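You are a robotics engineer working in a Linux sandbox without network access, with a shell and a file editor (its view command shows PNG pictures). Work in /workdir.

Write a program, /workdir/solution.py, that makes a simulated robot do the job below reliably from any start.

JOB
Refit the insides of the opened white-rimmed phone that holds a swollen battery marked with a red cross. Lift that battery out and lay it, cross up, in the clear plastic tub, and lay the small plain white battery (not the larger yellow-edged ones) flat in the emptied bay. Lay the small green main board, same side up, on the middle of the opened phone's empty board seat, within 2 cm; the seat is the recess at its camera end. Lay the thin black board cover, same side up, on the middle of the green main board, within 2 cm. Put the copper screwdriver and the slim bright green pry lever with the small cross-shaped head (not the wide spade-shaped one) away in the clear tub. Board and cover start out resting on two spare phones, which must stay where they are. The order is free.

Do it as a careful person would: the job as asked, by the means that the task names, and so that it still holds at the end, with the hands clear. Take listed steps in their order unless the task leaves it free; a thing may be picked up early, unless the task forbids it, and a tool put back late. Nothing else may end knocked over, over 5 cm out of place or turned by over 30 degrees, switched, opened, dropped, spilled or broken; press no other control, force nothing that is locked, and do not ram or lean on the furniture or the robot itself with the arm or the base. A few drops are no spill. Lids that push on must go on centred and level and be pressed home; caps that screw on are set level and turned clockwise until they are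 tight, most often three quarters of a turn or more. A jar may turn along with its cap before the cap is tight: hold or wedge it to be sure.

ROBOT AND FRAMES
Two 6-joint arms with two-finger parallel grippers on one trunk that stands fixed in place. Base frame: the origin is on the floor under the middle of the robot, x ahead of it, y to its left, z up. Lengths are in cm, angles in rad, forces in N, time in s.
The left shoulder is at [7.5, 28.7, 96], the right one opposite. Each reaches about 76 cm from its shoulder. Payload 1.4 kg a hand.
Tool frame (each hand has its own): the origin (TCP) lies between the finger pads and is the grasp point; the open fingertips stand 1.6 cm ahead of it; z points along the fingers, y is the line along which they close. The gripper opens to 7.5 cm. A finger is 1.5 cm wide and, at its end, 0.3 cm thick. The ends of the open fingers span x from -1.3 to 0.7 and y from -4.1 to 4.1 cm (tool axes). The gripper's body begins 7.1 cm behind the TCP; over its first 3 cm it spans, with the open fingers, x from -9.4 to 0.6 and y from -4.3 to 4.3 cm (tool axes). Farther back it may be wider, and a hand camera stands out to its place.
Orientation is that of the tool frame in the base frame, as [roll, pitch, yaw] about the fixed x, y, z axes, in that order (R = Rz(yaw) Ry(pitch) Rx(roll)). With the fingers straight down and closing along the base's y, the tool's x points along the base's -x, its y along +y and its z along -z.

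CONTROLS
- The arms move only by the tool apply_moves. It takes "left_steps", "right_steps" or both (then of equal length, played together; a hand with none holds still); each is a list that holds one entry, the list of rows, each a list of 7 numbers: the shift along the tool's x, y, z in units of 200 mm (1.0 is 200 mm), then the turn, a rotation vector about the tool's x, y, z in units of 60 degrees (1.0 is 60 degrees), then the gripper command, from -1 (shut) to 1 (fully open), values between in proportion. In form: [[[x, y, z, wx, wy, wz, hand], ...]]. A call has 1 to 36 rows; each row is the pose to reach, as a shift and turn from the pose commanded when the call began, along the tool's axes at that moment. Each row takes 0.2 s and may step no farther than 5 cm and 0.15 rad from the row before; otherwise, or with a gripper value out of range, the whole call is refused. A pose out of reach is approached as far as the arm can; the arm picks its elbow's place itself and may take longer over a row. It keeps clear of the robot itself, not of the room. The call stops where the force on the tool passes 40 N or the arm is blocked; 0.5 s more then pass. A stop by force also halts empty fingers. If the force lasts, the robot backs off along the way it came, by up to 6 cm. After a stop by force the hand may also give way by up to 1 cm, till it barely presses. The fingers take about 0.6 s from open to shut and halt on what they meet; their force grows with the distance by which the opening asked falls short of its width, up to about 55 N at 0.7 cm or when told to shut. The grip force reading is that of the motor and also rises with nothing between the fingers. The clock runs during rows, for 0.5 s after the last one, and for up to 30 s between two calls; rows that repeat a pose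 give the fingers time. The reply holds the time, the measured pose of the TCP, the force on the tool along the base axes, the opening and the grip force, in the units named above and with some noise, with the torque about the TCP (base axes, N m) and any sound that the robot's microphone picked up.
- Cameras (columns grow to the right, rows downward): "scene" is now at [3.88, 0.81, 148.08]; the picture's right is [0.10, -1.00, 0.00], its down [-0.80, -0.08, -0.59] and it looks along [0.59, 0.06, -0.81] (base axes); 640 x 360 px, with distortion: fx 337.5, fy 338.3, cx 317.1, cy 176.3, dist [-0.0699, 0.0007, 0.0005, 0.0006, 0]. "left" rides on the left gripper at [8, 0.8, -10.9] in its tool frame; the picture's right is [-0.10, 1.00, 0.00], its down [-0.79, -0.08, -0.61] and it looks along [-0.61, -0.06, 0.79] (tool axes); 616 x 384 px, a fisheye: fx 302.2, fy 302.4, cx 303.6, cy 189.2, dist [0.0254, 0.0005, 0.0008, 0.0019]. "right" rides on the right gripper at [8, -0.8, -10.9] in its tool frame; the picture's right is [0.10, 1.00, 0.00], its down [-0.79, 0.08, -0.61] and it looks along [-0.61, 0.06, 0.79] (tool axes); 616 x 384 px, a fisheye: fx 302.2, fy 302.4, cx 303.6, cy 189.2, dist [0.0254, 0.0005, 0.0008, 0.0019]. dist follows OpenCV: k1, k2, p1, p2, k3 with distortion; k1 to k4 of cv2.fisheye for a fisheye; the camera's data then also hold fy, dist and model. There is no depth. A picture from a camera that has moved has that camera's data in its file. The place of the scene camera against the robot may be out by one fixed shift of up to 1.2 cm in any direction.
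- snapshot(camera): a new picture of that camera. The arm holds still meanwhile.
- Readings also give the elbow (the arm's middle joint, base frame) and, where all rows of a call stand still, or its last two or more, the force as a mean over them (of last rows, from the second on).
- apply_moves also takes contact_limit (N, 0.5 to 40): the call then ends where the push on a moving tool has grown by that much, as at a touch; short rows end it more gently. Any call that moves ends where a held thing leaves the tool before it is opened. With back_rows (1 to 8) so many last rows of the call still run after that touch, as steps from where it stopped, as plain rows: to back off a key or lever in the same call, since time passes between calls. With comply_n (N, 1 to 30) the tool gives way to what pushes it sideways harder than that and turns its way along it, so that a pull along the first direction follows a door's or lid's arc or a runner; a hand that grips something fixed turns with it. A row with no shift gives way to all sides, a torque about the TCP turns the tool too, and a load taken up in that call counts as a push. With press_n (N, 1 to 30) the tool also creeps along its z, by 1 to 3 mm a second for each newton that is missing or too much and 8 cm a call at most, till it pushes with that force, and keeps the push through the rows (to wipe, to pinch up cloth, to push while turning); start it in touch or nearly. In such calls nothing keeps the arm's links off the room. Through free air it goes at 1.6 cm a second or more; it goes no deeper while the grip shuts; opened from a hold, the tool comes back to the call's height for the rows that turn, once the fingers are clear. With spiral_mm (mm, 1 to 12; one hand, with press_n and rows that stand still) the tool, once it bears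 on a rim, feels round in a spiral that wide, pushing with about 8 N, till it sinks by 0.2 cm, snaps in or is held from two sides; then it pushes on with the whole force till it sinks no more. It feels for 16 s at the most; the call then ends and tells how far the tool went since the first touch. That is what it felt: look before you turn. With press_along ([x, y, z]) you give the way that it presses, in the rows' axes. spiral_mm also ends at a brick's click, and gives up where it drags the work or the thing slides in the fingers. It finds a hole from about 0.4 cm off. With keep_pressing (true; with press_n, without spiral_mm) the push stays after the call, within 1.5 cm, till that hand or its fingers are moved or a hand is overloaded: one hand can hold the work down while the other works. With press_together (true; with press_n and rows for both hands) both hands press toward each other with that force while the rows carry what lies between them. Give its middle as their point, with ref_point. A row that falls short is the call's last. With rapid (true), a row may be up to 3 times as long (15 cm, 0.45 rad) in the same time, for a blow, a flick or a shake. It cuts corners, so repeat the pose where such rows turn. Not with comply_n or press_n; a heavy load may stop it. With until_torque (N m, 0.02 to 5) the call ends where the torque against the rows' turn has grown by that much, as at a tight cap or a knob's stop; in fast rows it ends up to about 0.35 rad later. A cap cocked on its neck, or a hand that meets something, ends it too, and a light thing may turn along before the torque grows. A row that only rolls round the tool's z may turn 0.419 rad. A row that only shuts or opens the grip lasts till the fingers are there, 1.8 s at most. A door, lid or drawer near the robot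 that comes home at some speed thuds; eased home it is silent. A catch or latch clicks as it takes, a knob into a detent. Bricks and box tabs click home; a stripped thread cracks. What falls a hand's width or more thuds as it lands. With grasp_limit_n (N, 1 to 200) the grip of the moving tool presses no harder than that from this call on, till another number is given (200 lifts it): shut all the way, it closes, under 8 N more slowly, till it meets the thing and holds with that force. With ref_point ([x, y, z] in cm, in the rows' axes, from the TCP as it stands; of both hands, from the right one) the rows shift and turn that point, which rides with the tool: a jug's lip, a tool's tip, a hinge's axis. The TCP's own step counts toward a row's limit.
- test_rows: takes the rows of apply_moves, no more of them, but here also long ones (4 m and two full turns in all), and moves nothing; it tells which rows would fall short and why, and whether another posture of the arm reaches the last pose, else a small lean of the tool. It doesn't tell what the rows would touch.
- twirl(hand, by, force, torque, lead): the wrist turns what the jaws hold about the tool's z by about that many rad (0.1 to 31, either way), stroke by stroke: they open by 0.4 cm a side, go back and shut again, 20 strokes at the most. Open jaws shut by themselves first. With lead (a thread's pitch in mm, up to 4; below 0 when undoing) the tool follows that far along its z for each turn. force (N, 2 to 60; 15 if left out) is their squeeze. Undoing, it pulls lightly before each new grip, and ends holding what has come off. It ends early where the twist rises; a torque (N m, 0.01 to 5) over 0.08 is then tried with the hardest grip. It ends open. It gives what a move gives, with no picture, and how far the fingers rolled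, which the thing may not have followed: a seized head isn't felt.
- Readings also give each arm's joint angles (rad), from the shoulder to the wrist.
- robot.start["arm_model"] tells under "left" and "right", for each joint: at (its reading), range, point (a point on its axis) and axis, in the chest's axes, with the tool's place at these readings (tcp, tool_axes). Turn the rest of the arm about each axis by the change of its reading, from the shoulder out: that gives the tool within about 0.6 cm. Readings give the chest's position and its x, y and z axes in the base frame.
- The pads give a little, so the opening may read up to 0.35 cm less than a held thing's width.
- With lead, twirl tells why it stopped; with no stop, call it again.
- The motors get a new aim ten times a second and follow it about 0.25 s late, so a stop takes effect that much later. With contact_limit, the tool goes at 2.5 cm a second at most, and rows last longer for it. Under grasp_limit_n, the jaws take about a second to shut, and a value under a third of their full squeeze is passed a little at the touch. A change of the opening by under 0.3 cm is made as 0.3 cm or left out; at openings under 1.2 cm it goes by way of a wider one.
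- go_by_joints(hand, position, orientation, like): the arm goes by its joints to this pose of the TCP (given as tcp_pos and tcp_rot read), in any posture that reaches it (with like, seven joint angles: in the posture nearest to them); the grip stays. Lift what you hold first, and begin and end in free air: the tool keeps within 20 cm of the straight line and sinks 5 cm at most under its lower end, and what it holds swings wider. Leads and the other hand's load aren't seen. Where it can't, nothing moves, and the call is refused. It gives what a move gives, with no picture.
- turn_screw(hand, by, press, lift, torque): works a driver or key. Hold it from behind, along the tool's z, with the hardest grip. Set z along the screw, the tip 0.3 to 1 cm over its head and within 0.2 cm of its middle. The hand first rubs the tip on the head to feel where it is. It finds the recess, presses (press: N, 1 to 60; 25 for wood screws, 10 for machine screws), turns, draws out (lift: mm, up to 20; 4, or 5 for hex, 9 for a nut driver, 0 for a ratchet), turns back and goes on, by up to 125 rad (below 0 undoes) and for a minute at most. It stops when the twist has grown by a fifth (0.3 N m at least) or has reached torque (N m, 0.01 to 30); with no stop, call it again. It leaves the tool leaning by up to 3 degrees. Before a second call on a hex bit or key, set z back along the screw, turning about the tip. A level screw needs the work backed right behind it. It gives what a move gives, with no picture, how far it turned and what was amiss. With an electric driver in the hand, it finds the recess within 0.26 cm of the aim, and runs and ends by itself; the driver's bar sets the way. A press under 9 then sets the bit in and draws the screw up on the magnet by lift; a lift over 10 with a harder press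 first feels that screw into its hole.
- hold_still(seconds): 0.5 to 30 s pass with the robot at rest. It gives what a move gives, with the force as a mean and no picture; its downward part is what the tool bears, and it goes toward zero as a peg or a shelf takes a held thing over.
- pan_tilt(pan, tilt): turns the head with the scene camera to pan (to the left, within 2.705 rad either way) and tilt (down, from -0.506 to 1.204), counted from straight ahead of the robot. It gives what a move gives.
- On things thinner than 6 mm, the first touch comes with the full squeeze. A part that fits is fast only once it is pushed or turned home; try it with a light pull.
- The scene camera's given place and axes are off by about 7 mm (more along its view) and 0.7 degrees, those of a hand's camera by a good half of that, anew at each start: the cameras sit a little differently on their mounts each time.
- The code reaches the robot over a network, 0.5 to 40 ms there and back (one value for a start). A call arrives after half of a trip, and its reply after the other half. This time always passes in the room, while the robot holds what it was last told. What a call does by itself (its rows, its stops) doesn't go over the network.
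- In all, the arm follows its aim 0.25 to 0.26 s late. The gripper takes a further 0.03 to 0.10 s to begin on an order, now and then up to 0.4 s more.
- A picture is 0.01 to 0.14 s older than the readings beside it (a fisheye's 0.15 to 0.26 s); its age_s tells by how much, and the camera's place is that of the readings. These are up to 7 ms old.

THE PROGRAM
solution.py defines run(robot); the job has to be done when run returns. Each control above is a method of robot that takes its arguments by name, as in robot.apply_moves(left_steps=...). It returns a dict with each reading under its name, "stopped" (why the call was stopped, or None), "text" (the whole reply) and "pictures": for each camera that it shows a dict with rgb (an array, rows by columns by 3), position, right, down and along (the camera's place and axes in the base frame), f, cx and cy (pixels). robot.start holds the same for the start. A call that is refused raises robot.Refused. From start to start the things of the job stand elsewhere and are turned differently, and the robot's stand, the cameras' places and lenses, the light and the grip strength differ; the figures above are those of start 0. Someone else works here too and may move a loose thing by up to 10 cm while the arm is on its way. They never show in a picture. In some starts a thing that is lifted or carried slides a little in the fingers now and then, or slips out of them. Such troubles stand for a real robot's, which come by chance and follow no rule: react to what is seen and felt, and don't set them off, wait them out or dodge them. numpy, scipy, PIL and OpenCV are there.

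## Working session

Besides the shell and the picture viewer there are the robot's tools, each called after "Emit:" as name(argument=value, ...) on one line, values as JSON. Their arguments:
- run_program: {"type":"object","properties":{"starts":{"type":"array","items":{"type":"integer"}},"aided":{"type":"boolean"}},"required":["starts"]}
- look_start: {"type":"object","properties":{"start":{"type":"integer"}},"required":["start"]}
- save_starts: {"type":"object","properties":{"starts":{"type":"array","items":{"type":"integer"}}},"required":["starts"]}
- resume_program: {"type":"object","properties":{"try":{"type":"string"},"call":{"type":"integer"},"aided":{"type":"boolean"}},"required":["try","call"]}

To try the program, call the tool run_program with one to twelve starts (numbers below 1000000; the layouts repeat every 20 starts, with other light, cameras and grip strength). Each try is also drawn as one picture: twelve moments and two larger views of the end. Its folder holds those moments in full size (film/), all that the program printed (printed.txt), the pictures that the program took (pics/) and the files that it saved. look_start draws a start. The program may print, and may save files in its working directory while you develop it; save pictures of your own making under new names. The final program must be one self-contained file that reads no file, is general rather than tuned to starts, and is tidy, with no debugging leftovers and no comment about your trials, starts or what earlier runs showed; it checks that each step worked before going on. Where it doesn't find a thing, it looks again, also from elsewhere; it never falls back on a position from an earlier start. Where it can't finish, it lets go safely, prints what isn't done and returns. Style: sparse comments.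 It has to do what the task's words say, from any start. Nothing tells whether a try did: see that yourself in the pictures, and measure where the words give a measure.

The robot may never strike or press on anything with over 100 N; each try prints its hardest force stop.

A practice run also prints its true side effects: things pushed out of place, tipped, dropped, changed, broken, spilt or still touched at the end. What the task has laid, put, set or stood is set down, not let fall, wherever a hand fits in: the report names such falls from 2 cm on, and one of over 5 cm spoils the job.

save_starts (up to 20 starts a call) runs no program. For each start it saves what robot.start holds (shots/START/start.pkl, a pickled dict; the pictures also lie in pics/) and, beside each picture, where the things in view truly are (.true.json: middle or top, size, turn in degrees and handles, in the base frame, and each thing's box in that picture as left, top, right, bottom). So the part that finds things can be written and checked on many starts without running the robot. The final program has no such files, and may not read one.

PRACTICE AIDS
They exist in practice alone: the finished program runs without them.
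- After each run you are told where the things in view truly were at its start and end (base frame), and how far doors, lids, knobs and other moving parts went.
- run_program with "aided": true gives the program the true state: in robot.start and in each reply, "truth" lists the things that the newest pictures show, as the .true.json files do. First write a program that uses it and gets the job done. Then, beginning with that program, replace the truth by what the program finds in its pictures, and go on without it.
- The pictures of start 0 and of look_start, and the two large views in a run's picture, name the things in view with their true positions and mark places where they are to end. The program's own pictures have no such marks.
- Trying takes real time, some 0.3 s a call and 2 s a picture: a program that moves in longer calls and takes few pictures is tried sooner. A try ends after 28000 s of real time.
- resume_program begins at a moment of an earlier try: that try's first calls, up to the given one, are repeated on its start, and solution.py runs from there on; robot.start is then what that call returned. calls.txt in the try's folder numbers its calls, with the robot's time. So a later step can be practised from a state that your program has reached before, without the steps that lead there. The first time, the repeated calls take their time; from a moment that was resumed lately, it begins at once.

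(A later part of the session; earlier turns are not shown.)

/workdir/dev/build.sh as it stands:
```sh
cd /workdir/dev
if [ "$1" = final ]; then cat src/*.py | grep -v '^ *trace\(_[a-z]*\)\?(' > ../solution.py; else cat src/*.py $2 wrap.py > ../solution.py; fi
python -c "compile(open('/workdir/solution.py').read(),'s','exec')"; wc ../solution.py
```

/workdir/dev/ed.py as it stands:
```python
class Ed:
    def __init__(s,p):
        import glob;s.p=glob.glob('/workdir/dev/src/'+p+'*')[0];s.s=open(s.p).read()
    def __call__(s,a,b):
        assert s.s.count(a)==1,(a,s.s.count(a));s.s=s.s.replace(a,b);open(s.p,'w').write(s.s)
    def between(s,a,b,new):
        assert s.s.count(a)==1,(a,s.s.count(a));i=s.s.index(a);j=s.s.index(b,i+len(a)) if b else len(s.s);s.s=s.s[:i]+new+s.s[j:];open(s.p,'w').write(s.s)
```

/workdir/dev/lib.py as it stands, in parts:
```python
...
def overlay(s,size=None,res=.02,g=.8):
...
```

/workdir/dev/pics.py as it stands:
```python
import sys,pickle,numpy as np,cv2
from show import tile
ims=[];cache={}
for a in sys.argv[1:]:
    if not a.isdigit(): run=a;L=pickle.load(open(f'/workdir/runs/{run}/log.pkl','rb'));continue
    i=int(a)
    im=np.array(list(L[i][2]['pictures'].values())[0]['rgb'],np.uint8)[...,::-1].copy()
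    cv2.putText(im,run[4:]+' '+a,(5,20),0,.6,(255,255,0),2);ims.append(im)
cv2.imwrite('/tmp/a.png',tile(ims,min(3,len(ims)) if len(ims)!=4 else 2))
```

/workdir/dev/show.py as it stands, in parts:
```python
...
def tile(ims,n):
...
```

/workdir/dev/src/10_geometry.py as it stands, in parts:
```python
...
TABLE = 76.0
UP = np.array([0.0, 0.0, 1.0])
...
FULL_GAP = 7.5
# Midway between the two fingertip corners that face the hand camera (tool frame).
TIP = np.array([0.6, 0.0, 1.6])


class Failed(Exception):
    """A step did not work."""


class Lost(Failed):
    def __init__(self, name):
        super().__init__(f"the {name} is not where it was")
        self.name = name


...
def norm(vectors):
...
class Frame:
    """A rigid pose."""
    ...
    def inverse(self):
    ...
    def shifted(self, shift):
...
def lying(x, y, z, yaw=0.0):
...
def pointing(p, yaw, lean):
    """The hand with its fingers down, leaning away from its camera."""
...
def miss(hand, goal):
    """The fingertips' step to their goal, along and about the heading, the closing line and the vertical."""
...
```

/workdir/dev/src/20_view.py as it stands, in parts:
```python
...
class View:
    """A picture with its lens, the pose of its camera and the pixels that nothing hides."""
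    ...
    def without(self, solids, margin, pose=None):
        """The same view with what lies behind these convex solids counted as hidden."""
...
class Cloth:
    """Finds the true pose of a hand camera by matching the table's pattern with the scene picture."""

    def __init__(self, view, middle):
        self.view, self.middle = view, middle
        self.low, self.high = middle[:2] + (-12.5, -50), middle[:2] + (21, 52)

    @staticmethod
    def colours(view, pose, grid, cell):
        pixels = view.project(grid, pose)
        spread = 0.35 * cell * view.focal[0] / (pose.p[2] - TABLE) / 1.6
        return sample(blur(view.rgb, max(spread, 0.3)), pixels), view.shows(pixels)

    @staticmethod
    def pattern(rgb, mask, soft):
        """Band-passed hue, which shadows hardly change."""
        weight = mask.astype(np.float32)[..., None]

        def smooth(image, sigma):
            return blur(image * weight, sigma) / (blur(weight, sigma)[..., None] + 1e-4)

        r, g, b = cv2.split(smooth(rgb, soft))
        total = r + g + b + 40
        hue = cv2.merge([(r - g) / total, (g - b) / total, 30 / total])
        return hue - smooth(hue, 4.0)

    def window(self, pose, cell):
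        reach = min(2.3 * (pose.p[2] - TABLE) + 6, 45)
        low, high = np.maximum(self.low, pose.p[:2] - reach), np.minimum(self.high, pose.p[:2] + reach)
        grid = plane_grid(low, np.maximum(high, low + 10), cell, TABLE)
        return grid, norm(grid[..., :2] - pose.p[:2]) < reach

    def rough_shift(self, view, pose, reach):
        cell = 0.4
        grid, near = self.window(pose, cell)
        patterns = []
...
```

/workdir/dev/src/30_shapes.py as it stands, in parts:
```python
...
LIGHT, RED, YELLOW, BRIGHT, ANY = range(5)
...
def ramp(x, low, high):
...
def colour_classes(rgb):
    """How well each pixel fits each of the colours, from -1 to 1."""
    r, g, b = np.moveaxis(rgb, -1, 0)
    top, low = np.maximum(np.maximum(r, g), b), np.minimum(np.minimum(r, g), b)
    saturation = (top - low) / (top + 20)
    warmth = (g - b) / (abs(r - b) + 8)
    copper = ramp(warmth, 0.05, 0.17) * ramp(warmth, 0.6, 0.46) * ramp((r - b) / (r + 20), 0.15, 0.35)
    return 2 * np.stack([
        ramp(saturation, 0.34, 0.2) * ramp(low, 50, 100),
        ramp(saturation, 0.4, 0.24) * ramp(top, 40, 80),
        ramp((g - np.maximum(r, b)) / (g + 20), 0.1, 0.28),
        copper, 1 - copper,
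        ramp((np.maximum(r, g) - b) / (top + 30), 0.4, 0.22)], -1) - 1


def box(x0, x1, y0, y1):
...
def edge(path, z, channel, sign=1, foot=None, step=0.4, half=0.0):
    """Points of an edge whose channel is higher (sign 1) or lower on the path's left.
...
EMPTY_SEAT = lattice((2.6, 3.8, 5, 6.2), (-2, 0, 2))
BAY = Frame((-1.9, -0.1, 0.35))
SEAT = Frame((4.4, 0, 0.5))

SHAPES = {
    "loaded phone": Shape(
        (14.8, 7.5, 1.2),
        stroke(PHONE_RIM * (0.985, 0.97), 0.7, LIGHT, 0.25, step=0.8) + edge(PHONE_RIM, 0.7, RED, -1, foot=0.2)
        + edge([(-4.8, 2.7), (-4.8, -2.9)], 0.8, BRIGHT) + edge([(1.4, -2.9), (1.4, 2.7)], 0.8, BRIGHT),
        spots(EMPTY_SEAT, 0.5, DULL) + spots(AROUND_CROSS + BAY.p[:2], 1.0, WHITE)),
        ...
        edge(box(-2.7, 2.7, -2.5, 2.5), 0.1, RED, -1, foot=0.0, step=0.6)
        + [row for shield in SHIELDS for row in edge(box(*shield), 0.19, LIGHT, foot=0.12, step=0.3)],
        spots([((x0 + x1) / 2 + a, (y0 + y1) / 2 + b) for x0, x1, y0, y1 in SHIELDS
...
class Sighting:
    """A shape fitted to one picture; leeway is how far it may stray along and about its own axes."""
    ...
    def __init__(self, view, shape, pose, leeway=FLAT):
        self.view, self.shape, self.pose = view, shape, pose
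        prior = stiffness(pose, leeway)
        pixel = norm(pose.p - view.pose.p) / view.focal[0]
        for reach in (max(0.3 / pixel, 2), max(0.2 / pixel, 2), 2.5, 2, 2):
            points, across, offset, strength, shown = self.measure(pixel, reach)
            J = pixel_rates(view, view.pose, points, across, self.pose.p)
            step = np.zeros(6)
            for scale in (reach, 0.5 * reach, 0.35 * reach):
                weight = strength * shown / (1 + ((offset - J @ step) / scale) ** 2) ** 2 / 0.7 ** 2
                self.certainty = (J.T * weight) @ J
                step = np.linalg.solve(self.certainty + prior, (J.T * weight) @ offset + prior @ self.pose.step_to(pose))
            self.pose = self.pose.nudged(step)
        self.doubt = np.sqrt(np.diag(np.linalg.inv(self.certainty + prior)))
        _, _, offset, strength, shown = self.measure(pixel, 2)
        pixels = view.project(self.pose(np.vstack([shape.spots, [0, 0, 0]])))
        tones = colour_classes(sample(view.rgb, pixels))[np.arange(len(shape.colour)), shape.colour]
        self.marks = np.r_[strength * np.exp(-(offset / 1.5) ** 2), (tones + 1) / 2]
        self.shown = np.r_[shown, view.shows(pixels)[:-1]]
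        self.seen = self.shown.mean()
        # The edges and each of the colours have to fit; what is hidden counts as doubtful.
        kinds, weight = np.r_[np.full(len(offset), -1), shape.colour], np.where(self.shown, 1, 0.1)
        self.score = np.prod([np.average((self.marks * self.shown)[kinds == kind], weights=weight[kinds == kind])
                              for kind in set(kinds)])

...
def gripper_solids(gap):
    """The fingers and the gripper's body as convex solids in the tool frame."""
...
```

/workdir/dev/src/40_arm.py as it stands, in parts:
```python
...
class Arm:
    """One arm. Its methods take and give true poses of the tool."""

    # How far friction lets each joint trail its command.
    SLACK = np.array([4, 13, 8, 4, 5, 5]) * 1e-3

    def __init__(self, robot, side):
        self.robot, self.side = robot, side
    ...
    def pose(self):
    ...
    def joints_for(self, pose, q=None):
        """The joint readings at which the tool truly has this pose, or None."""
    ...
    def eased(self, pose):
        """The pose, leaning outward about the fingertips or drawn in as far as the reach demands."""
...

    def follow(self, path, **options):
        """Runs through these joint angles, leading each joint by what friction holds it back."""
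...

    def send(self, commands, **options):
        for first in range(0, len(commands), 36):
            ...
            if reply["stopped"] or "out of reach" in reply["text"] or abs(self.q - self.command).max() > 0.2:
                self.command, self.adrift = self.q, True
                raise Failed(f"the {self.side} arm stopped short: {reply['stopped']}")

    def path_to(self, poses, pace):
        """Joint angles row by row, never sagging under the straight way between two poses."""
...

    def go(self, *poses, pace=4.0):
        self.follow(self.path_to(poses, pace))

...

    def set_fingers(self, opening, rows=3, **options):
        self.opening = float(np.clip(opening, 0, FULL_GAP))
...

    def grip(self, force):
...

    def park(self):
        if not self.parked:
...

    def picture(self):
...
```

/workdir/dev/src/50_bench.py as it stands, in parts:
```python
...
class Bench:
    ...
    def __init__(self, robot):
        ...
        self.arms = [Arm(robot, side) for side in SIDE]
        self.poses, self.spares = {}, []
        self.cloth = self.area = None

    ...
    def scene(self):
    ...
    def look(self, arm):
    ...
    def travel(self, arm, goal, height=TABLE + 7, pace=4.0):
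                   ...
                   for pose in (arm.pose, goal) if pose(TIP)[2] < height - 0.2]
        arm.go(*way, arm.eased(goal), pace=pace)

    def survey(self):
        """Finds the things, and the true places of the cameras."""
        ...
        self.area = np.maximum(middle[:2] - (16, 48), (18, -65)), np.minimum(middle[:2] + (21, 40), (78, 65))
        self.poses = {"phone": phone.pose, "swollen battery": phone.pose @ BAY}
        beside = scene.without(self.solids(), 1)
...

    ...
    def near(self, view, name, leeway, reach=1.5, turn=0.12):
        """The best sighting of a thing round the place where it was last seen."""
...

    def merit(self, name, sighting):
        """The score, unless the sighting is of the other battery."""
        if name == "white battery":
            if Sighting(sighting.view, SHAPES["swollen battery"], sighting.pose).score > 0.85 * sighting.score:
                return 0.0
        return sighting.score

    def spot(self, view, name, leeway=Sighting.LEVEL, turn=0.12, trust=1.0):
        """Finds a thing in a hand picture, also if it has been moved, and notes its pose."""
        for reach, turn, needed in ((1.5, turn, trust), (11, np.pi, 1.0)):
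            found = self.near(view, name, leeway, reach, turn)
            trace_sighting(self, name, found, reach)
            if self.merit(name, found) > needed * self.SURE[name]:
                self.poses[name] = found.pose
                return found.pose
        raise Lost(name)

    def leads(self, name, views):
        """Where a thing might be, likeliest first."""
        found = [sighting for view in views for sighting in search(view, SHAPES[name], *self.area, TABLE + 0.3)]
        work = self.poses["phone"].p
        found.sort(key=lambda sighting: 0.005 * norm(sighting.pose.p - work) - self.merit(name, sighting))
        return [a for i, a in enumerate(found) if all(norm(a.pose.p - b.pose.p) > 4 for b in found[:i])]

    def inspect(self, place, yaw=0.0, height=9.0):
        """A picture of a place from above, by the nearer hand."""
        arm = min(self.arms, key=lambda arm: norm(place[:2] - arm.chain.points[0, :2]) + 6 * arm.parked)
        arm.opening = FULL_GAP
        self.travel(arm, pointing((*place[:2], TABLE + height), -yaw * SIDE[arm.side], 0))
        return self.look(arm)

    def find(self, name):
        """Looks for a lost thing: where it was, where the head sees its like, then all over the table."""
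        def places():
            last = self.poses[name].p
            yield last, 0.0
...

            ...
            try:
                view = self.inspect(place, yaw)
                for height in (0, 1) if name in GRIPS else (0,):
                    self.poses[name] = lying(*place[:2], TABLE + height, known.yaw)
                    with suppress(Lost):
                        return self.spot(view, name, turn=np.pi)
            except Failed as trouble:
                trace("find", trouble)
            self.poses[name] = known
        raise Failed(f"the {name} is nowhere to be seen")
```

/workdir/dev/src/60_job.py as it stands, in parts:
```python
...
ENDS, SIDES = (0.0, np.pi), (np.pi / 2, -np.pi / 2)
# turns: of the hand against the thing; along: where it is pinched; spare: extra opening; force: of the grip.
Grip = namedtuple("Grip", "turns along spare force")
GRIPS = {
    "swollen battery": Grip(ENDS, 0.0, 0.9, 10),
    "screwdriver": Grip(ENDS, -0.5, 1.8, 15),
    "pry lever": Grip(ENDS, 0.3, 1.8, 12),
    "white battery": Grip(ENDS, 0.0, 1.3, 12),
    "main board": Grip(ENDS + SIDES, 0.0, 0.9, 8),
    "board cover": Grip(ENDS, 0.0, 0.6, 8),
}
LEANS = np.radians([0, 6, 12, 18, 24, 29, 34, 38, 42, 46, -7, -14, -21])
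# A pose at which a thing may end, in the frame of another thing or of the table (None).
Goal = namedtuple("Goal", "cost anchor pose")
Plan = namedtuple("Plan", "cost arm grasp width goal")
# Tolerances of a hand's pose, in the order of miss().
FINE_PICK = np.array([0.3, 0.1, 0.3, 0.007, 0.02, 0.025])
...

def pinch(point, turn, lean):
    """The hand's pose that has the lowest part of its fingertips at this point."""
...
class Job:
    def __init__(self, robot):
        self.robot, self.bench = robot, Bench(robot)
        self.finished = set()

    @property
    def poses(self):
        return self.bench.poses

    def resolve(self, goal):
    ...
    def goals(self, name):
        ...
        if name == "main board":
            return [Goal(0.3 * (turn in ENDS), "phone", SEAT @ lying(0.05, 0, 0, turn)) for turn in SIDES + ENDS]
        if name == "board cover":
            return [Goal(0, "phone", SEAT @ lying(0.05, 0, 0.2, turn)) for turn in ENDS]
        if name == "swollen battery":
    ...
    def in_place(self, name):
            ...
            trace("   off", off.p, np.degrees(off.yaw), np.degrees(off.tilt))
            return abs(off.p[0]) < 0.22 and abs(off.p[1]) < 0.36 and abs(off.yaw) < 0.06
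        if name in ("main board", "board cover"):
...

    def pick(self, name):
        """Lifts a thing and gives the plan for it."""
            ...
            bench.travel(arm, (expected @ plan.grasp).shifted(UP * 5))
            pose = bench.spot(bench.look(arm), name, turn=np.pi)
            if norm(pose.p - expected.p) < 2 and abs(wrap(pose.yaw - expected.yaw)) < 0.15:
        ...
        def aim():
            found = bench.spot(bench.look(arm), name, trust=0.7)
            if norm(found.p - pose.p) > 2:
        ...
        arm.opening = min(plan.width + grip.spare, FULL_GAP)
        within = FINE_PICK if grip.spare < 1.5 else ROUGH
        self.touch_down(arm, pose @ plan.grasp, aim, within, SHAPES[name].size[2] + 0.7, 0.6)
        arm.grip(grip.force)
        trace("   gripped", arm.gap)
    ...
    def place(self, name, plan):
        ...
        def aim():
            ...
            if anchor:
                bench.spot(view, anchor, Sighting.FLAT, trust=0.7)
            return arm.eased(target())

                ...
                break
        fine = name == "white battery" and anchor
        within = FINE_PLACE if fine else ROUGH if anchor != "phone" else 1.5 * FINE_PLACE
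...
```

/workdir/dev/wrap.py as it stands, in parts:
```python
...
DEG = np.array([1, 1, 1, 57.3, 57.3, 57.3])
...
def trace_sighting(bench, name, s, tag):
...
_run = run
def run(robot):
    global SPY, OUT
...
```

```bash
cd /workdir/dev; python - <<'E'
import pickle
L=pickle.load(open('/workdir/runs/009_start1/log.pkl','rb'))
for i in [28,29,31,32,44,45,47,48,65,66,68,69,70,71]:
    n,k,r=L[i];print(i,r.get('right_tcp_pos'),r['right_tcp_rot'],r.get('right_finger_gap'),r.get('right_grasp_force'),r.get('right_contact_force'))
print([t for t in L[30][2]['truth'] if 'swollen' in t['name']] if isinstance(L[30][2]['truth'],list) else [t for t in L[30][2]['truth']['things'] if 'swollen' in t['name']])
E
python pics.py 009_start1 30 46 67 72
```

```text
28 [38.96, 5.45, 78.77] [3.129, 0.018, -3.063] 6.66 0.0 [10.9, 10.6, -0.2]
29 [39.03, 5.29, 78.73] [3.128, 0.019, -3.065] 6.66 0.1 [5.7, 6.1, -0.1]
31 [38.93, 5.16, 79.14] [3.128, 0.014, -3.068] 0.0 28.1 [1.4, 1.0, 1.5]
32 [38.93, 5.16, 79.13] [3.128, 0.014, -3.068] 0.0 27.7 [1.4, 1.2, 2.0]
44 [39.04, 5.3, 78.83] [3.131, 0.017, -3.063] 6.6 0.0 [2.7, 3.4, -0.3]
45 [38.95, 5.35, 78.74] [3.129, 0.021, -3.061] 6.6 0.1 [8.2, 7.7, -0.4]
47 [38.95, 5.33, 79.12] [3.126, 0.028, -3.065] 0.0 35.8 [1.2, 0.5, 2.7]
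48 [38.95, 5.33, 79.13] [3.126, 0.029, -3.065] 0.0 35.6 [2.0, 2.3, 1.8]
65 [39.01, 5.0, 78.64] [3.131, 0.014, -3.049] 6.6 0.1 [-3.1, -2.6, 3.8]
66 [38.85, 5.15, 78.62] [3.132, 0.017, -3.044] 6.6 0.1 [5.4, 4.7, 4.9]
68 [38.81, 5.01, 78.56] [3.132, 0.016, -3.044] 5.75 13.4 [3.4, 3.7, 5.8]
69 [38.81, 5.01, 78.56] [3.134, 0.016, -3.044] 5.71 13.5 [3.5, 2.6, 4.3]
70 [38.78, 4.94, 78.82] [3.14, 0.009, -3.046] 5.71 13.5 [-0.3, -0.9, -2.7]
71 [38.78, 4.83, 80.02] [3.14, 0.009, -3.046] 5.71 13.0 [-1.5, -1.5, -3.4]
[{'name': 'swollen battery', 'centre': [39.3, 4.9, 76.8], 'size': [5.8, 6.9, 0.8], 'yaw': -90.0, 'tilt': 0, 'foot_top_z': [76.3, 77.2]}]
```

View /tmp/a.png

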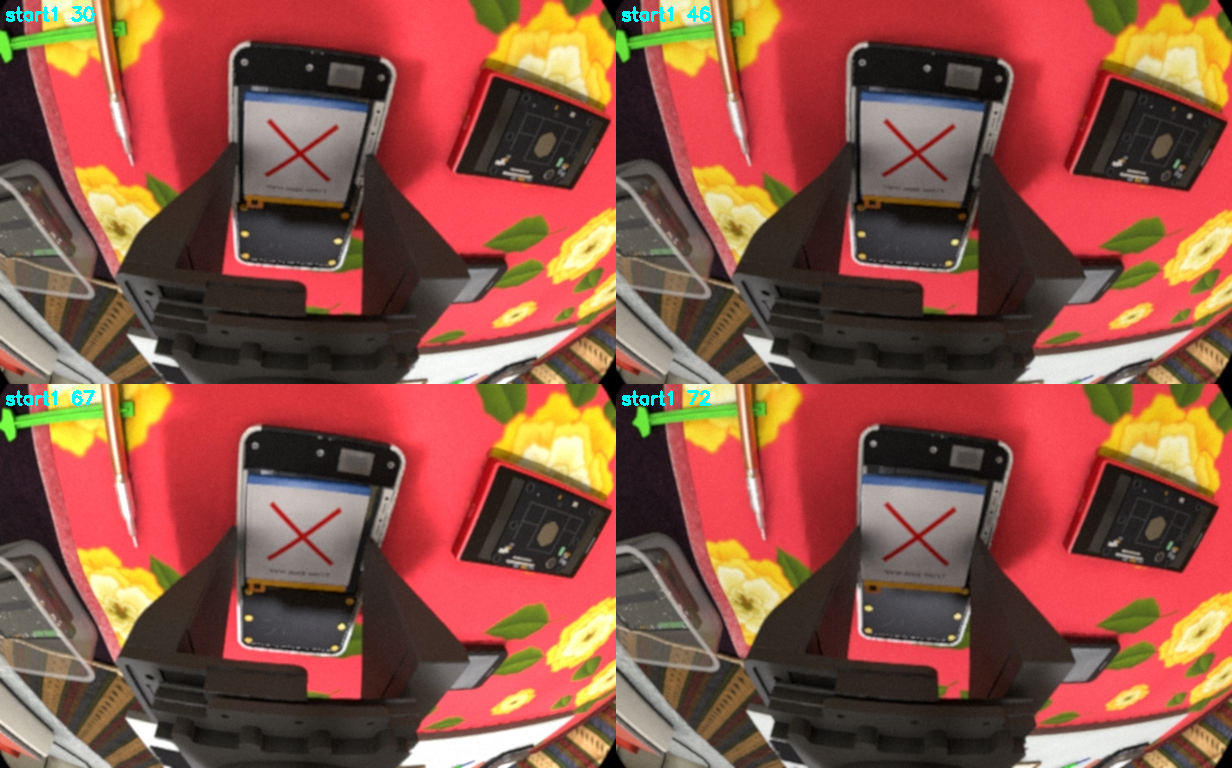

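```bash
cd /workdir/dev; cat >> lib.py <<'E'

def trace(*a): pass
trace_view=trace_sighting=trace
def unpack(t): return None if t is None else Frame(*t)
class Run:
    def __init__(s,name):
        s.name=name;d=f'/workdir/runs/{name}/';s.L=pickle.load(open(d+'log.pkl','rb'));s.N=pickle.load(open(d+'notes.pkl','rb'))
        s.views={n[1]:n for n in s.N if n[0]=='view'};s.sights=[n for n in s.N if n[0]=='sight']
    def view(s,i):
        n=s.views[i];v=View(s.L[i][2]['pictures'][n[2]]);v=v.without(gripper_solids(n[5]),4,unpack(n[4]));v.pose=unpack(n[3]);v.gap=n[5];v.mount=unpack(n[4]);v.load=unpack(n[8]);v.poses={k:unpack(p) for k,p in n[7].items()};return v
    def truth(s,i):
        t=s.L[i][2].get('truth') or [];return {x['name']:x for x in (t if isinstance(t,list) else t['things']) if 'centre' in x}
    def sight(s,i,name): return unpack([n for n in s.sights if n[1]==i and n[2]==name][0][3])
def parts(s):
    kinds=np.r_[np.full(len(s.shape.points),-1),s.shape.colour]
    return {int(k):round(float(s.marks[(kinds==k)&s.shown].mean()),2) if ((kinds==k)&s.shown).any() else None for k in sorted(set(kinds))}
E
cat > t3.py <<'E'
from lib import *
a,b=Run('008_start21'),Run('008_start28');ims=[]
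for r,i in((a,176),(a,178),(a,193)):
    s=Sighting(r.view(i),SHAPES['main board'],r.sight(i,'main board'),Sighting.LEVEL);print(i,s.score,parts(s));ims.append(overlay(s,res=.02))
top=tile(ims,3);ims=[]
for r,i in((a,55),(a,63),(a,68),(b,59),(b,68),(b,130)):
    s=Sighting(r.view(i),SHAPES['screwdriver'],r.sight(i,'screwdriver'));print(i,s.score,parts(s));ims.append(overlay(s,size=(15,3),res=.025,g=1))
cv2.imwrite('/tmp/a.png',tile([top,tile(ims,2)],1))
E
python t3.py
```

```text
176 0.6928860762648286 {-1: 0.7, 1: 0.99, 5: 1.0}
178 0.30164622165433436 {-1: 0.65, 1: 0.46, 5: 1.0}
193 0.021526105296441066 {-1: 0.27, 1: 0.08, 5: 1.0}
55 0.2846409056984503 {-1: 0.42, 1: 0.95, 3: 0.72, 4: 0.98}
63 0.32663373120210804 {-1: 0.41, 1: 0.86, 3: 0.99, 4: 0.94}
68 0.0 {-1: 0.41, 1: None, 3: 0.72, 4: 0.83}
59 0.29566632124772924 {-1: 0.35, 1: 1.0, 3: 0.88, 4: 0.98}
68 0.19267057333936546 {-1: 0.45, 1: 0.52, 3: 0.98, 4: 0.85}
130 0.569061513215678 {-1: 0.62, 1: 1.0, 3: 0.97, 4: 0.94}
```

View /tmp/a.png

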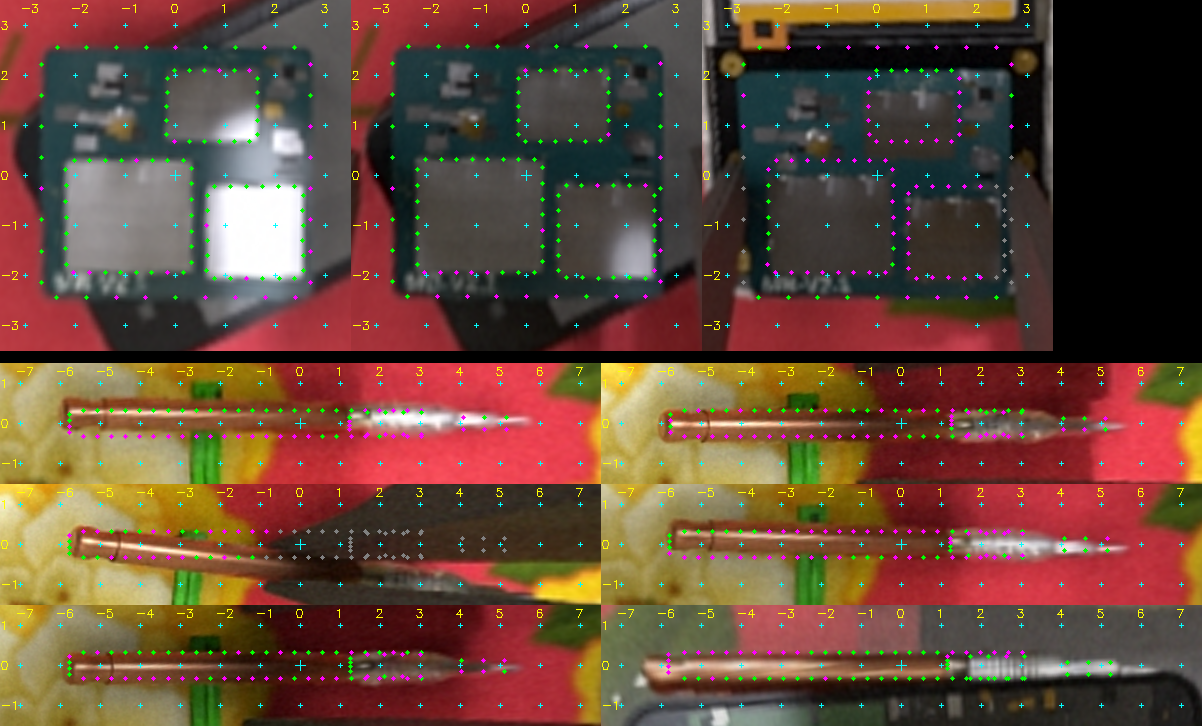

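```bash
cd /workdir/dev; cat > exp3.py <<'E'

def _exp(self):
    b = self.bench; b.scene(); arm = b.arms[1]; D = []
    S = Arm.SLACK
    for p in ((44, -2, 84), (38, -5, 84)):
        P = pointing(p, 0, 0); arm.go(P); g = arm.joints_for(P)
        for tag, slack, gain, keep, rows in (('keep', S, 4, 1, 1), ('less', S, 4, 0, 1), ('half', S * (.8, .8, .3, .5, 1, 1), 3, 0, 1), ('slow', S * (.8, .8, .3, .5, 1, 1), 3, 0, 4), ('integ', 0, 0, 2, 1)):
            bias = np.zeros(6)
            for k in range(40):
                if k % 10 == 0:
                    arm.go(P.shifted((0.5, -0.5, 1.5))); arm.go(P); bias = np.zeros(6)
                lag = arm.q - arm.command + bias * (keep == 0); e = g - arm.q
                if keep == 2: c = arm.command + 0.8 * e
                elif keep == 1: c = g - np.clip(lag - gain * e, np.minimum(lag, -slack), np.maximum(lag, slack))
                else:
                    bias = bias + e / (k % 10 + 3); c = g + bias - np.clip(lag - gain * e, -slack, slack)
                c0 = arm.command
                try: arm.send([c0 + (c - c0) * (i + 1) / rows for i in range(rows)] + [c] * 3)
                except Failed: arm.parked = False; arm.park(); arm.go(P); continue
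                m = miss(arm.pose, P) * DEG
                if k % 4 == 0:
                    arm.send([c] * 3); D.append((p, 'after', miss(arm.pose, P) * DEG - m))
                D.append((p, tag, m))
    pickle.dump(D, open('fr.pkl', 'wb'))
Job.run = _exp
E
sh build.sh dev exp3.py
```

```text
 1423  8411 67680 ../solution.py
```

Emit:
run_program(starts=[1,2], aided=true)

```text
start 1: the program ran to its end; ended at 768 s after 585 calls; force stops 0; side effects: none; picture: runs/011_start1/film.png
truly, at the start (base frame, cm): screwdriver middle [35.6, -5.0, 76.5], turned -92.0 degrees; parts tub middle [47.3, -19.1, 78.0], turned -77.0 degrees; pry lever middle [33.0, -9.0, 76.2], turned 0.0 degrees; swollen battery middle [39.4, 4.9, 76.8], turned -90.0 degrees; parts tub top [47.3, -19.1, 76.4], turned -77.0 degrees; spare battery middle [32.3, -28.6, 76.2], turned 13.0 degrees; battery bay top [39.1, 4.9, 76.4], turned -90.0 degrees; main board middle [49.4, 15.1, 77.1], turned 63.0 degrees; board cover seat top [45.4, 5.0, 76.5], turned -90.0 degrees; board cover middle [36.0, 19.0, 77.1], turned -90.0 degrees; swivel cap middle [29.7, -5.0, 77.0], turned to 0.0 degrees (shut 0.0, open 360.0); phone middle [36.0, 19.0, 76.5], turned 0.0 degrees; speaker module middle [34.7, 5.0, 76.6], turned -90.0 degrees; opened phone middle [41.0, 5.0, 76.4], turned -90.0 degrees; small phone frame middle [46.5, -19.5, 76.7], turned 11.0 degrees; small phone frame middle [48.0, -19.3, 77.4], turned 16.0 degrees
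truly, at the end (base frame, cm): screwdriver middle [35.6, -5.0, 76.5], turned -92.0 degrees; parts tub middle [47.3, -19.1, 78.0], turned -77.0 degrees; pry lever middle [33.0, -9.0, 76.2], turned 0.0 degrees; swollen battery middle [39.4, 4.9, 76.8], turned -90.0 degrees; parts tub top [47.3, -19.1, 76.4], turned -77.0 degrees; spare battery middle [32.3, -28.6, 76.2], turned 13.0 degrees; battery bay top [39.1, 4.9, 76.4], turned -90.0 degrees; main board middle [49.4, 15.1, 77.1], turned 63.0 degrees; board cover seat top [45.4, 5.0, 76.5], turned -90.0 degrees; board cover middle [36.0, 19.0, 77.1], turned -90.0 degrees; swivel cap middle [29.7, -5.0, 77.0], turned to 0.0 degrees (shut 0.0, open 360.0); speaker module middle [34.7, 5.0, 76.6], turned -90.0 degrees; opened phone middle [41.0, 5.0, 76.4], turned -90.0 degrees; small phone frame middle [46.5, -19.5, 76.7], turned 11.0 degrees; small phone frame middle [48.0, -19.3, 77.4], turned 16.0 degrees; phone middle [36.0, 19.0, 76.5], turned 0.0 degrees
truly, parts that move: swivel cap turns from 0 (shut) to 360 (open) degrees: 0 at the start, 0 to 0 on the way, 0 at the end
Not done: swollen battery, screwdriver, pry lever, white battery, main board, board cover

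start 2: the program ran to its end; ended at 782 s after 585 calls; force stops 0; side effects: none; picture: runs/011_start2/film.png
truly, at the start (base frame, cm): screwdriver middle [35.6, -10.0, 76.5], turned -92.0 degrees; parts tub middle [44.9, -26.0, 78.0], turned 102.0 degrees; pry lever middle [33.0, -14.0, 76.2], turned 0.0 degrees; swollen battery middle [39.3, -0.1, 76.8], turned -90.0 degrees; parts tub top [44.9, -26.0, 76.4], turned 102.0 degrees; spare battery middle [29.2, -36.1, 76.2], turned 60.0 degrees; battery bay top [39.1, -0.1, 76.4], turned -90.0 degrees; main board middle [50.4, 9.8, 77.1], turned 150.0 degrees; board cover seat top [45.4, 0.0, 76.5], turned -90.0 degrees; board cover middle [36.0, 14.0, 77.1], turned -90.0 degrees; speaker module middle [34.7, 0.0, 76.6], turned -90.0 degrees; small phone frame middle [44.2, -25.8, 77.4], turned -165.0 degrees; swivel cap middle [29.7, -10.0, 77.0], turned to 0.0 degrees (shut 0.0, open 360.0); phone middle [36.0, 14.0, 76.5], turned 0.0 degrees; small phone frame middle [45.7, -25.6, 76.7], turned -170.0 degrees; opened phone middle [41.0, 0.0, 76.4], turned -90.0 degrees
truly, at the end (base frame, cm): screwdriver middle [35.6, -10.0, 76.5], turned -92.0 degrees; parts tub middle [44.9, -26.0, 78.0], turned 102.0 degrees; pry lever middle [33.0, -14.0, 76.2], turned 0.0 degrees; swollen battery middle [39.3, -0.1, 76.8], turned -90.0 degrees; parts tub top [44.9, -26.0, 76.4], turned 102.0 degrees; spare battery middle [29.2, -36.1, 76.2], turned 60.0 degrees; battery bay top [39.1, -0.1, 76.4], turned -90.0 degrees; main board middle [50.4, 9.8, 77.1], turned 150.0 degrees; board cover seat top [45.4, 0.0, 76.5], turned -90.0 degrees; board cover middle [36.0, 14.0, 77.1], turned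 -90.0 degrees; opened phone middle [41.0, 0.0, 76.4], turned -90.0 degrees; speaker module middle [34.7, 0.0, 76.6], turned -90.0 degrees; swivel cap middle [29.7, -10.0, 77.0], turned to 0.0 degrees (shut 0.0, open 360.0); phone middle [36.0, 14.0, 76.5], turned 0.0 degrees; small phone frame middle [44.2, -25.8, 77.4], turned -165.0 degrees; small phone frame middle [45.7, -25.6, 76.7], turned -170.0 degrees
truly, parts that move: swivel cap turns from 0 (shut) to 360 (open) degrees: 0 at the start, 0 to 0 on the way, 0 at the end
Not done: swollen battery, screwdriver, pry lever, white battery, main board, board cover
```

```bash
cd /workdir/dev; ls ../runs/011_start1; cat ../runs/011_start1/printed.txt; python - <<'E'
import pickle,numpy as np
np.set_printoptions(precision=2,suppress=True,linewidth=220)
D=sum((pickle.load(open(f'/workdir/runs/011_start{s}/fr.pkl','rb')) for s in(1,2)),[])
for key in dict.fromkeys((d[0],d[1]) for d in D):
    M=np.array([d[2] for d in D if d[:2]==key]);print(key,len(M),np.sqrt((M**2).mean(0)),'ok',[(abs(M[:,:3])<w).all(1).mean().round(2) for w in((.06,.06,.2),(.1,.1,.2),(.15,.15,.3))])
E
```

```text
calls.txt
film
film.png
fr.pkl
log.pkl
notes.pkl
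out.txt
pics
printed.txt
solution.py
Not done: swollen battery, screwdriver, pry lever, white battery, main board, board cover
((44, -2, 84), 'after') 100 [0.01 0.01 0.02 0.02 0.03 0.01] ok [np.float64(0.99), np.float64(0.99), np.float64(1.0)]
((44, -2, 84), 'keep') 80 [0.18 0.13 0.3  0.29 0.44 0.17] ok [np.float64(0.1), np.float64(0.24), np.float64(0.48)]
((44, -2, 84), 'less') 80 [0.14 0.11 0.23 0.24 0.33 0.14] ok [np.float64(0.19), np.float64(0.36), np.float64(0.68)]
((44, -2, 84), 'half') 80 [0.08 0.07 0.17 0.16 0.18 0.11] ok [np.float64(0.35), np.float64(0.6), np.float64(0.88)]
((44, -2, 84), 'slow') 80 [0.11 0.07 0.23 0.18 0.25 0.13] ok [np.float64(0.35), np.float64(0.5), np.float64(0.8)]
((44, -2, 84), 'integ') 80 [0.09 0.07 0.24 0.18 0.26 0.13] ok [np.float64(0.29), np.float64(0.42), np.float64(0.78)]
((38, -5, 84), 'after') 100 [0.01 0.   0.01 0.02 0.01 0.01] ok [np.float64(1.0), np.float64(1.0), np.float64(1.0)]
((38, -5, 84), 'keep') 80 [0.14 0.1  0.15 0.19 0.26 0.14] ok [np.float64(0.21), np.float64(0.44), np.float64(0.65)]
((38, -5, 84), 'less') 80 [0.11 0.09 0.11 0.18 0.22 0.12] ok [np.float64(0.22), np.float64(0.54), np.float64(0.78)]
((38, -5, 84), 'half') 80 [0.06 0.07 0.11 0.13 0.17 0.1 ] ok [np.float64(0.44), np.float64(0.8), np.float64(0.91)]
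((38, -5, 84), 'slow') 80 [0.08 0.07 0.11 0.13 0.17 0.14] ok [np.float64(0.45), np.float64(0.68), np.float64(0.9)]
((38, -5, 84), 'integ') 80 [0.11 0.07 0.14 0.16 0.23 0.1 ] ok [np.float64(0.39), np.float64(0.62), np.float64(0.79)]
```

```bash
cd /workdir/dev; cp -r src /tmp/src_v1; cat > /tmp/e.py <<'E'
from ed import Ed
e=Ed('40')
e("SLACK = np.array([4, 13, 8, 4, 5, 5]) * 1e-3","SLACK = np.array([3, 10, 2.5, 2, 4.5, 4.5]) * 1e-3")
e.between("    def follow(self","    def send(self","")
e('''                self.command, self.adrift = self.q, True
''','''                self.command, self.adrift = self.q, True
                if "left the tool" in reply["text"]:
                    self.load = None
''')
e.between("    def go(self","    def set_fingers",'''    def trailing(self, lag, step):
        return np.clip(lag - 3 * step, -self.SLACK, self.SLACK)

    def go(self, *poses, pace=4.0, rest=0):
        """Runs through these poses, leading each joint by what friction holds it back."""
        q, lag, commands = self.q, self.q - self.command, []
        for goal in self.path_to(poses, pace):
            q, lag = goal, self.trailing(lag, goal - q)
            commands.append(q - lag)
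        self.send(commands + commands[-1:] * rest)

    def is_at(self, pose, within):
        return (abs(miss(self.pose, pose)) < within).all()

    def settle(self, pose, within):
        """Goes to a pose and corrects until each coordinate is within its tolerance."""
        if not self.is_at(pose, ROUGH):
            self.go(pose, pace=1.5, rest=3)
        goal, sag = self.path_to([pose], np.inf)[-1], 0.0
        for k in range(10):
            if self.is_at(pose, within):
                break
            sag += (goal - self.q) / (k + 3)
            self.send([goal + sag - self.trailing(self.q + sag - self.command, goal - self.q)] * 4)

    def rise(self, height, pace=2.0, rest=0):
        self.go(self.eased(self.pose.shifted(UP * height)), pace=pace, rest=rest)

    def lower(self, goal, beyond, push=0.6):
        """Goes down over the goal until the hand stays behind its command by push."""
        for depth in np.arange(0.4, beyond + push + 0.6, 0.6):
            before = self.pose.p[2]
            self.go(goal.shifted(-UP * depth), pace=0.6, rest=2)
            trace("    lower", depth, miss(self.pose, goal) * DEG)
            if before - self.pose.p[2] < 0.15 and self.pose.p[2] > goal.p[2] - depth + push:
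                break

''')
e('''    def park(self):''','''    def release(self, by):
        self.load = None
        for _ in range(4):
            self.set_fingers(self.gap + by)
            if self.gap > self.opening - 0.22:
                break
            # Fingers that spread against the walls of a recess would lift it along.
            trace("   WEDGED", self.gap, self.opening)
            self.set_fingers(self.gap)
            self.rise(0.35, pace=0.3)

    def park(self):''')
e=Ed('10')
e('''TIP = np.array([0.6, 0.0, 1.6])
''','''TIP = np.array([0.6, 0.0, 1.6])
# Tolerances of a hand's pose, in the order of miss().
FINE = np.array([0.07, 0.07, 0.15, 0.012, 0.02, 0.01])
CENTRED = np.array([0.3, 0.1, 0.3, 0.007, 0.02, 0.025])
ROUGH = np.array([0.3, 0.3, 0.4, 0.02, 0.03, 0.04])
''')
e=Ed('30')
e("BAY = Frame((-1.9, -0.1, 0.35))\nSEAT = Frame((4.4, 0, 0.5))","BAY = Frame((-1.87, -0.12, 0.35))\nSEAT = Frame((4.42, 0, 0.32))")
e("edge(box(*shield), 0.19, LIGHT,","edge(box(*shield), 0.19, BRIGHT,")
e("ramp(saturation, 0.4, 0.24) * ramp(top, 40, 80),","ramp(saturation, 0.4, 0.24) * ramp(top, 20, 45),")
e("        self.doubt = np.sqrt(np.diag(np.linalg.inv(self.certainty + prior)))\n","")
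e=Ed('50')
e.between("    def merit(self","    def leads(",'''    def merit(self, name, sighting):
        """The score, unless the sighting is of the other battery."""
        if name == "white battery":
            for turn in np.arange(4) * np.pi / 2:
                other = Sighting(sighting.view, SHAPES["swollen battery"], sighting.pose @ lying(0, 0, -0.2, turn))
                if other.score > 0.85 * sighting.score:
                    return 0.0
            if norm(sighting.pose.p - self.poses["swollen battery"].p) < 2.5:
                return 0.0
        return sighting.score

    def note(self, name, pose):
        for rider, carrier in self.carriers.items():
            if carrier == name:
                self.poses[rider] = pose @ self.poses[name].inverse() @ self.poses[rider]
        self.poses[name] = pose

    def spot(self, view, name, trust=1.0):
        """Finds a thing in a hand picture, also if it has been moved, and notes its pose."""
        leeway = Sighting.LEVEL if name in GRIPS else Sighting.FLAT
        self.poses[name] = lying(*self.poses[name].p[:2], max(self.poses[name].p[2], TABLE), self.poses[name].yaw)
        found = self.near(view, name, leeway)
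        trace_sighting(self, name, found, "near")
        score = self.merit(name, found)
        if score < 1.3 * trust * self.SURE[name]:
            moved = self.near(view, name, leeway, 11, np.pi)
            trace_sighting(self, name, moved, "wide")
            if self.merit(name, moved) > max(self.SURE[name], 1.1 * score):
                found, score = moved, moved.score
        if score < trust * self.SURE[name]:
            raise Lost(name)
        self.note(name, found.pose)
        return found.pose

''')
e("self.poses, self.spares = {}, []","self.poses, self.carriers, self.spares = {}, {}, []")
e("return self.spot(view, name, turn=np.pi)","return self.spot(view, name)")
e("arm.go(*way, arm.eased(goal), pace=pace)","arm.go(*way, arm.eased(goal), pace=pace, rest=2)")
e('''            try:
                view = self.inspect(place, yaw)
                for height''','''            with suppress(Failed):
                view = self.inspect(place, yaw)
                for height''')
e('''            except Failed as trouble:
                trace("find", trouble)
''','')
e=Ed('60')
e.between("# turns: of","LEANS",'''# turns: of the hand against the thing; along: where it is pinched; spare: extra opening;
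# force: of the grip; push: how far the hand is told to go beyond what its fingertips stand on.
Grip = namedtuple("Grip", "turns along spare force push")
GRIPS = {
    "screwdriver": Grip(ENDS, -0.5, 1.8, 15, 0.6),
    "pry lever": Grip(ENDS, 0.3, 1.8, 12, 0.6),
    "swollen battery": Grip(ENDS, 0.0, 0.8, 12, 1.5),
    "white battery": Grip(ENDS, 0.0, 1.3, 12, 0.6),
    "main board": Grip(ENDS + SIDES, 0.0, 0.9, 8, 0.6),
    "board cover": Grip(ENDS, 0.0, 0.6, 8, 0.6),
}
AFTER = {"white battery": "swollen battery", "board cover": "main board"}
''')
e.between("# Tolerances of","def pinch","\n\n")
e("SEAT @ lying(0.05, 0, 0, turn)","SEAT @ lying(0, 0, 0, turn)")
e("SEAT @ lying(0.05, 0, 0.2, turn)","SEAT @ lying(0, 0, 0.2, turn)")
e("abs(off.p[0]) < 0.22 and abs(off.p[1]) < 0.36","abs(off.p[0]) < 0.24 and abs(off.p[1]) < 0.33")
e.between("    @staticmethod\n    def touch_down","    def pick(",'''    @staticmethod
    def hover(arm, goal, aim, height, within):
        """Brings the hand to a height over the goal, which aim() finds anew in a fresh picture."""
        for k in range(6):
            arm.settle(goal.shifted(UP * height), within)
            goal = aim()
            trace("   hover", miss(arm.pose, goal.shifted(UP * height)) * DEG)
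            if arm.is_at(goal.shifted(UP * height), (1.3 + 0.3 * k) * within):
                break
        return goal

    def touch_down(self, arm, goal, aim, height, within, beyond, push=0.6):
        for k in range(4):
            arm.lower(self.hover(arm, goal, aim, height, within), beyond, push)
            goal = aim()
            trace("   touch", miss(arm.pose, goal) * DEG, "tip", arm.pose(TIP))
            if arm.is_at(goal, (1.8 + 0.3 * k) * within + (0, 0, np.inf, np.inf, np.inf, 0)):
                break
        return goal

''')
e("pose = bench.spot(bench.look(arm), name, turn=np.pi)","pose = bench.spot(bench.look(arm), name)")
e("found = bench.spot(bench.look(arm), name, trust=0.7)","found = bench.spot(bench.look(arm), name, trust=0.5)")
e('''        within = FINE_PICK if grip.spare < 1.5 else ROUGH
        self.touch_down(arm, pose @ plan.grasp, aim, within, SHAPES[name].size[2] + 0.7, 0.6)
''','''        within = CENTRED if grip.spare < 1.5 else ROUGH
        goal = self.touch_down(arm, pose @ plan.grasp, aim, SHAPES[name].size[2] + 0.8, within, 0.3, grip.push)
        if miss(arm.pose, goal)[2] > 0.6:
            arm.settle(goal.shifted(-0.25 * UP), np.minimum(within, 0.15))
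''')
e("bench.spot(view, anchor, Sighting.FLAT, trust=0.7)\n            return","bench.spot(view, anchor, trust=0.5)\n            return")
e.between('        fine = name == "white battery" and anchor',"def run(robot)",'''        if anchor != "phone":
            self.touch_down(arm, goal, aim, 1.5, ROUGH, 1.6)
        elif name == "main board":
            self.touch_down(arm, goal, aim, 1.0, FINE * (1.4, 2, 2, 1, 1, 2), 0.3)
        else:
            # The fingers have no room beside this one, so they stop at the phone's rim.
            goal = self.hover(arm, goal, aim, 1.2, ROUGH)
            rim = TABLE + SHAPES["phone"].size[2] + 0.1
            self.hover(arm, goal, aim, max(rim - goal([TIP, TIP * (-1, 1, 1)])[:, 2].min(), 0.1), FINE)
        arm.release(0.6)
        arm.rise(1.0, pace=0.5)
        arm.rise(3.5, rest=2)
        arm.release(FULL_GAP)
        view = bench.look(arm)
        if anchor:
            bench.spot(view, anchor, trust=0.5)
        bench.spot(view, name, trust=0.7)

    def let_go(self):
        """Sets down whatever a hand still holds and lifts the hands clear."""
        for arm in self.bench.arms:
            if arm.parked:
                continue
            with suppress(Failed, self.robot.Refused):
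                if arm.load and arm.gap > 0.3:
                    arm.lower(arm.pose, 8)
            with suppress(Failed, self.robot.Refused):
                if arm.opening == 0:
                    arm.release(0.8)
                arm.rise(max(TABLE + 7 - arm.pose(TIP)[2], 0.5))
            if arm.adrift:
                arm.park()

    def carry(self, name):
        plan = self.pick(name)
        try:
            self.place(name, plan)
        finally:
            if plan.arm.opening == 0:
                held = plan.arm.pose @ plan.grasp.inverse()
                self.poses[name] = lying(*held.p[:2], TABLE + 0.5, held.yaw)

    def transfer(self, name):
        lost = []
        for _ in range(8):
            try:
                while lost:
                    self.bench.find(lost[0])
                    del lost[0]
                if self.in_place(name):
                    self.bench.carriers[name] = self.goals(name)[0].anchor
                    return
                self.carry(name)
            except (Failed, self.robot.Refused) as trouble:
                print(f"{name}: {trouble}")
                trace("TROUBLE", name, trouble)
                self.let_go()
                if lost:
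                    return
                lost = list(dict.fromkeys([getattr(trouble, "thing", name), name]))

    def run(self):
        self.bench.survey()
        for name in GRIPS:
            trace("=====", name)
            if name not in AFTER or AFTER[name] in self.finished:
                self.transfer(name)
        self.bench.scene()


''')
e('''        self.finished = set()

    @property
    def poses(self):
        return self.bench.poses
''','''        self.poses, self.finished = self.bench.poses, self.bench.carriers
''')
e=Ed('50')
e('''self.poses = {"phone": phone.pose, "swollen battery": phone.pose @ BAY}''','''self.poses.update({"phone": phone.pose, "swollen battery": phone.pose @ BAY})''')
e=Ed('10')
e("self.name = name","self.thing = name")
E
PYTHONPATH=. python /tmp/e.py; sh build.sh
```

```text
 1443  8438 68525 ../solution.py
```

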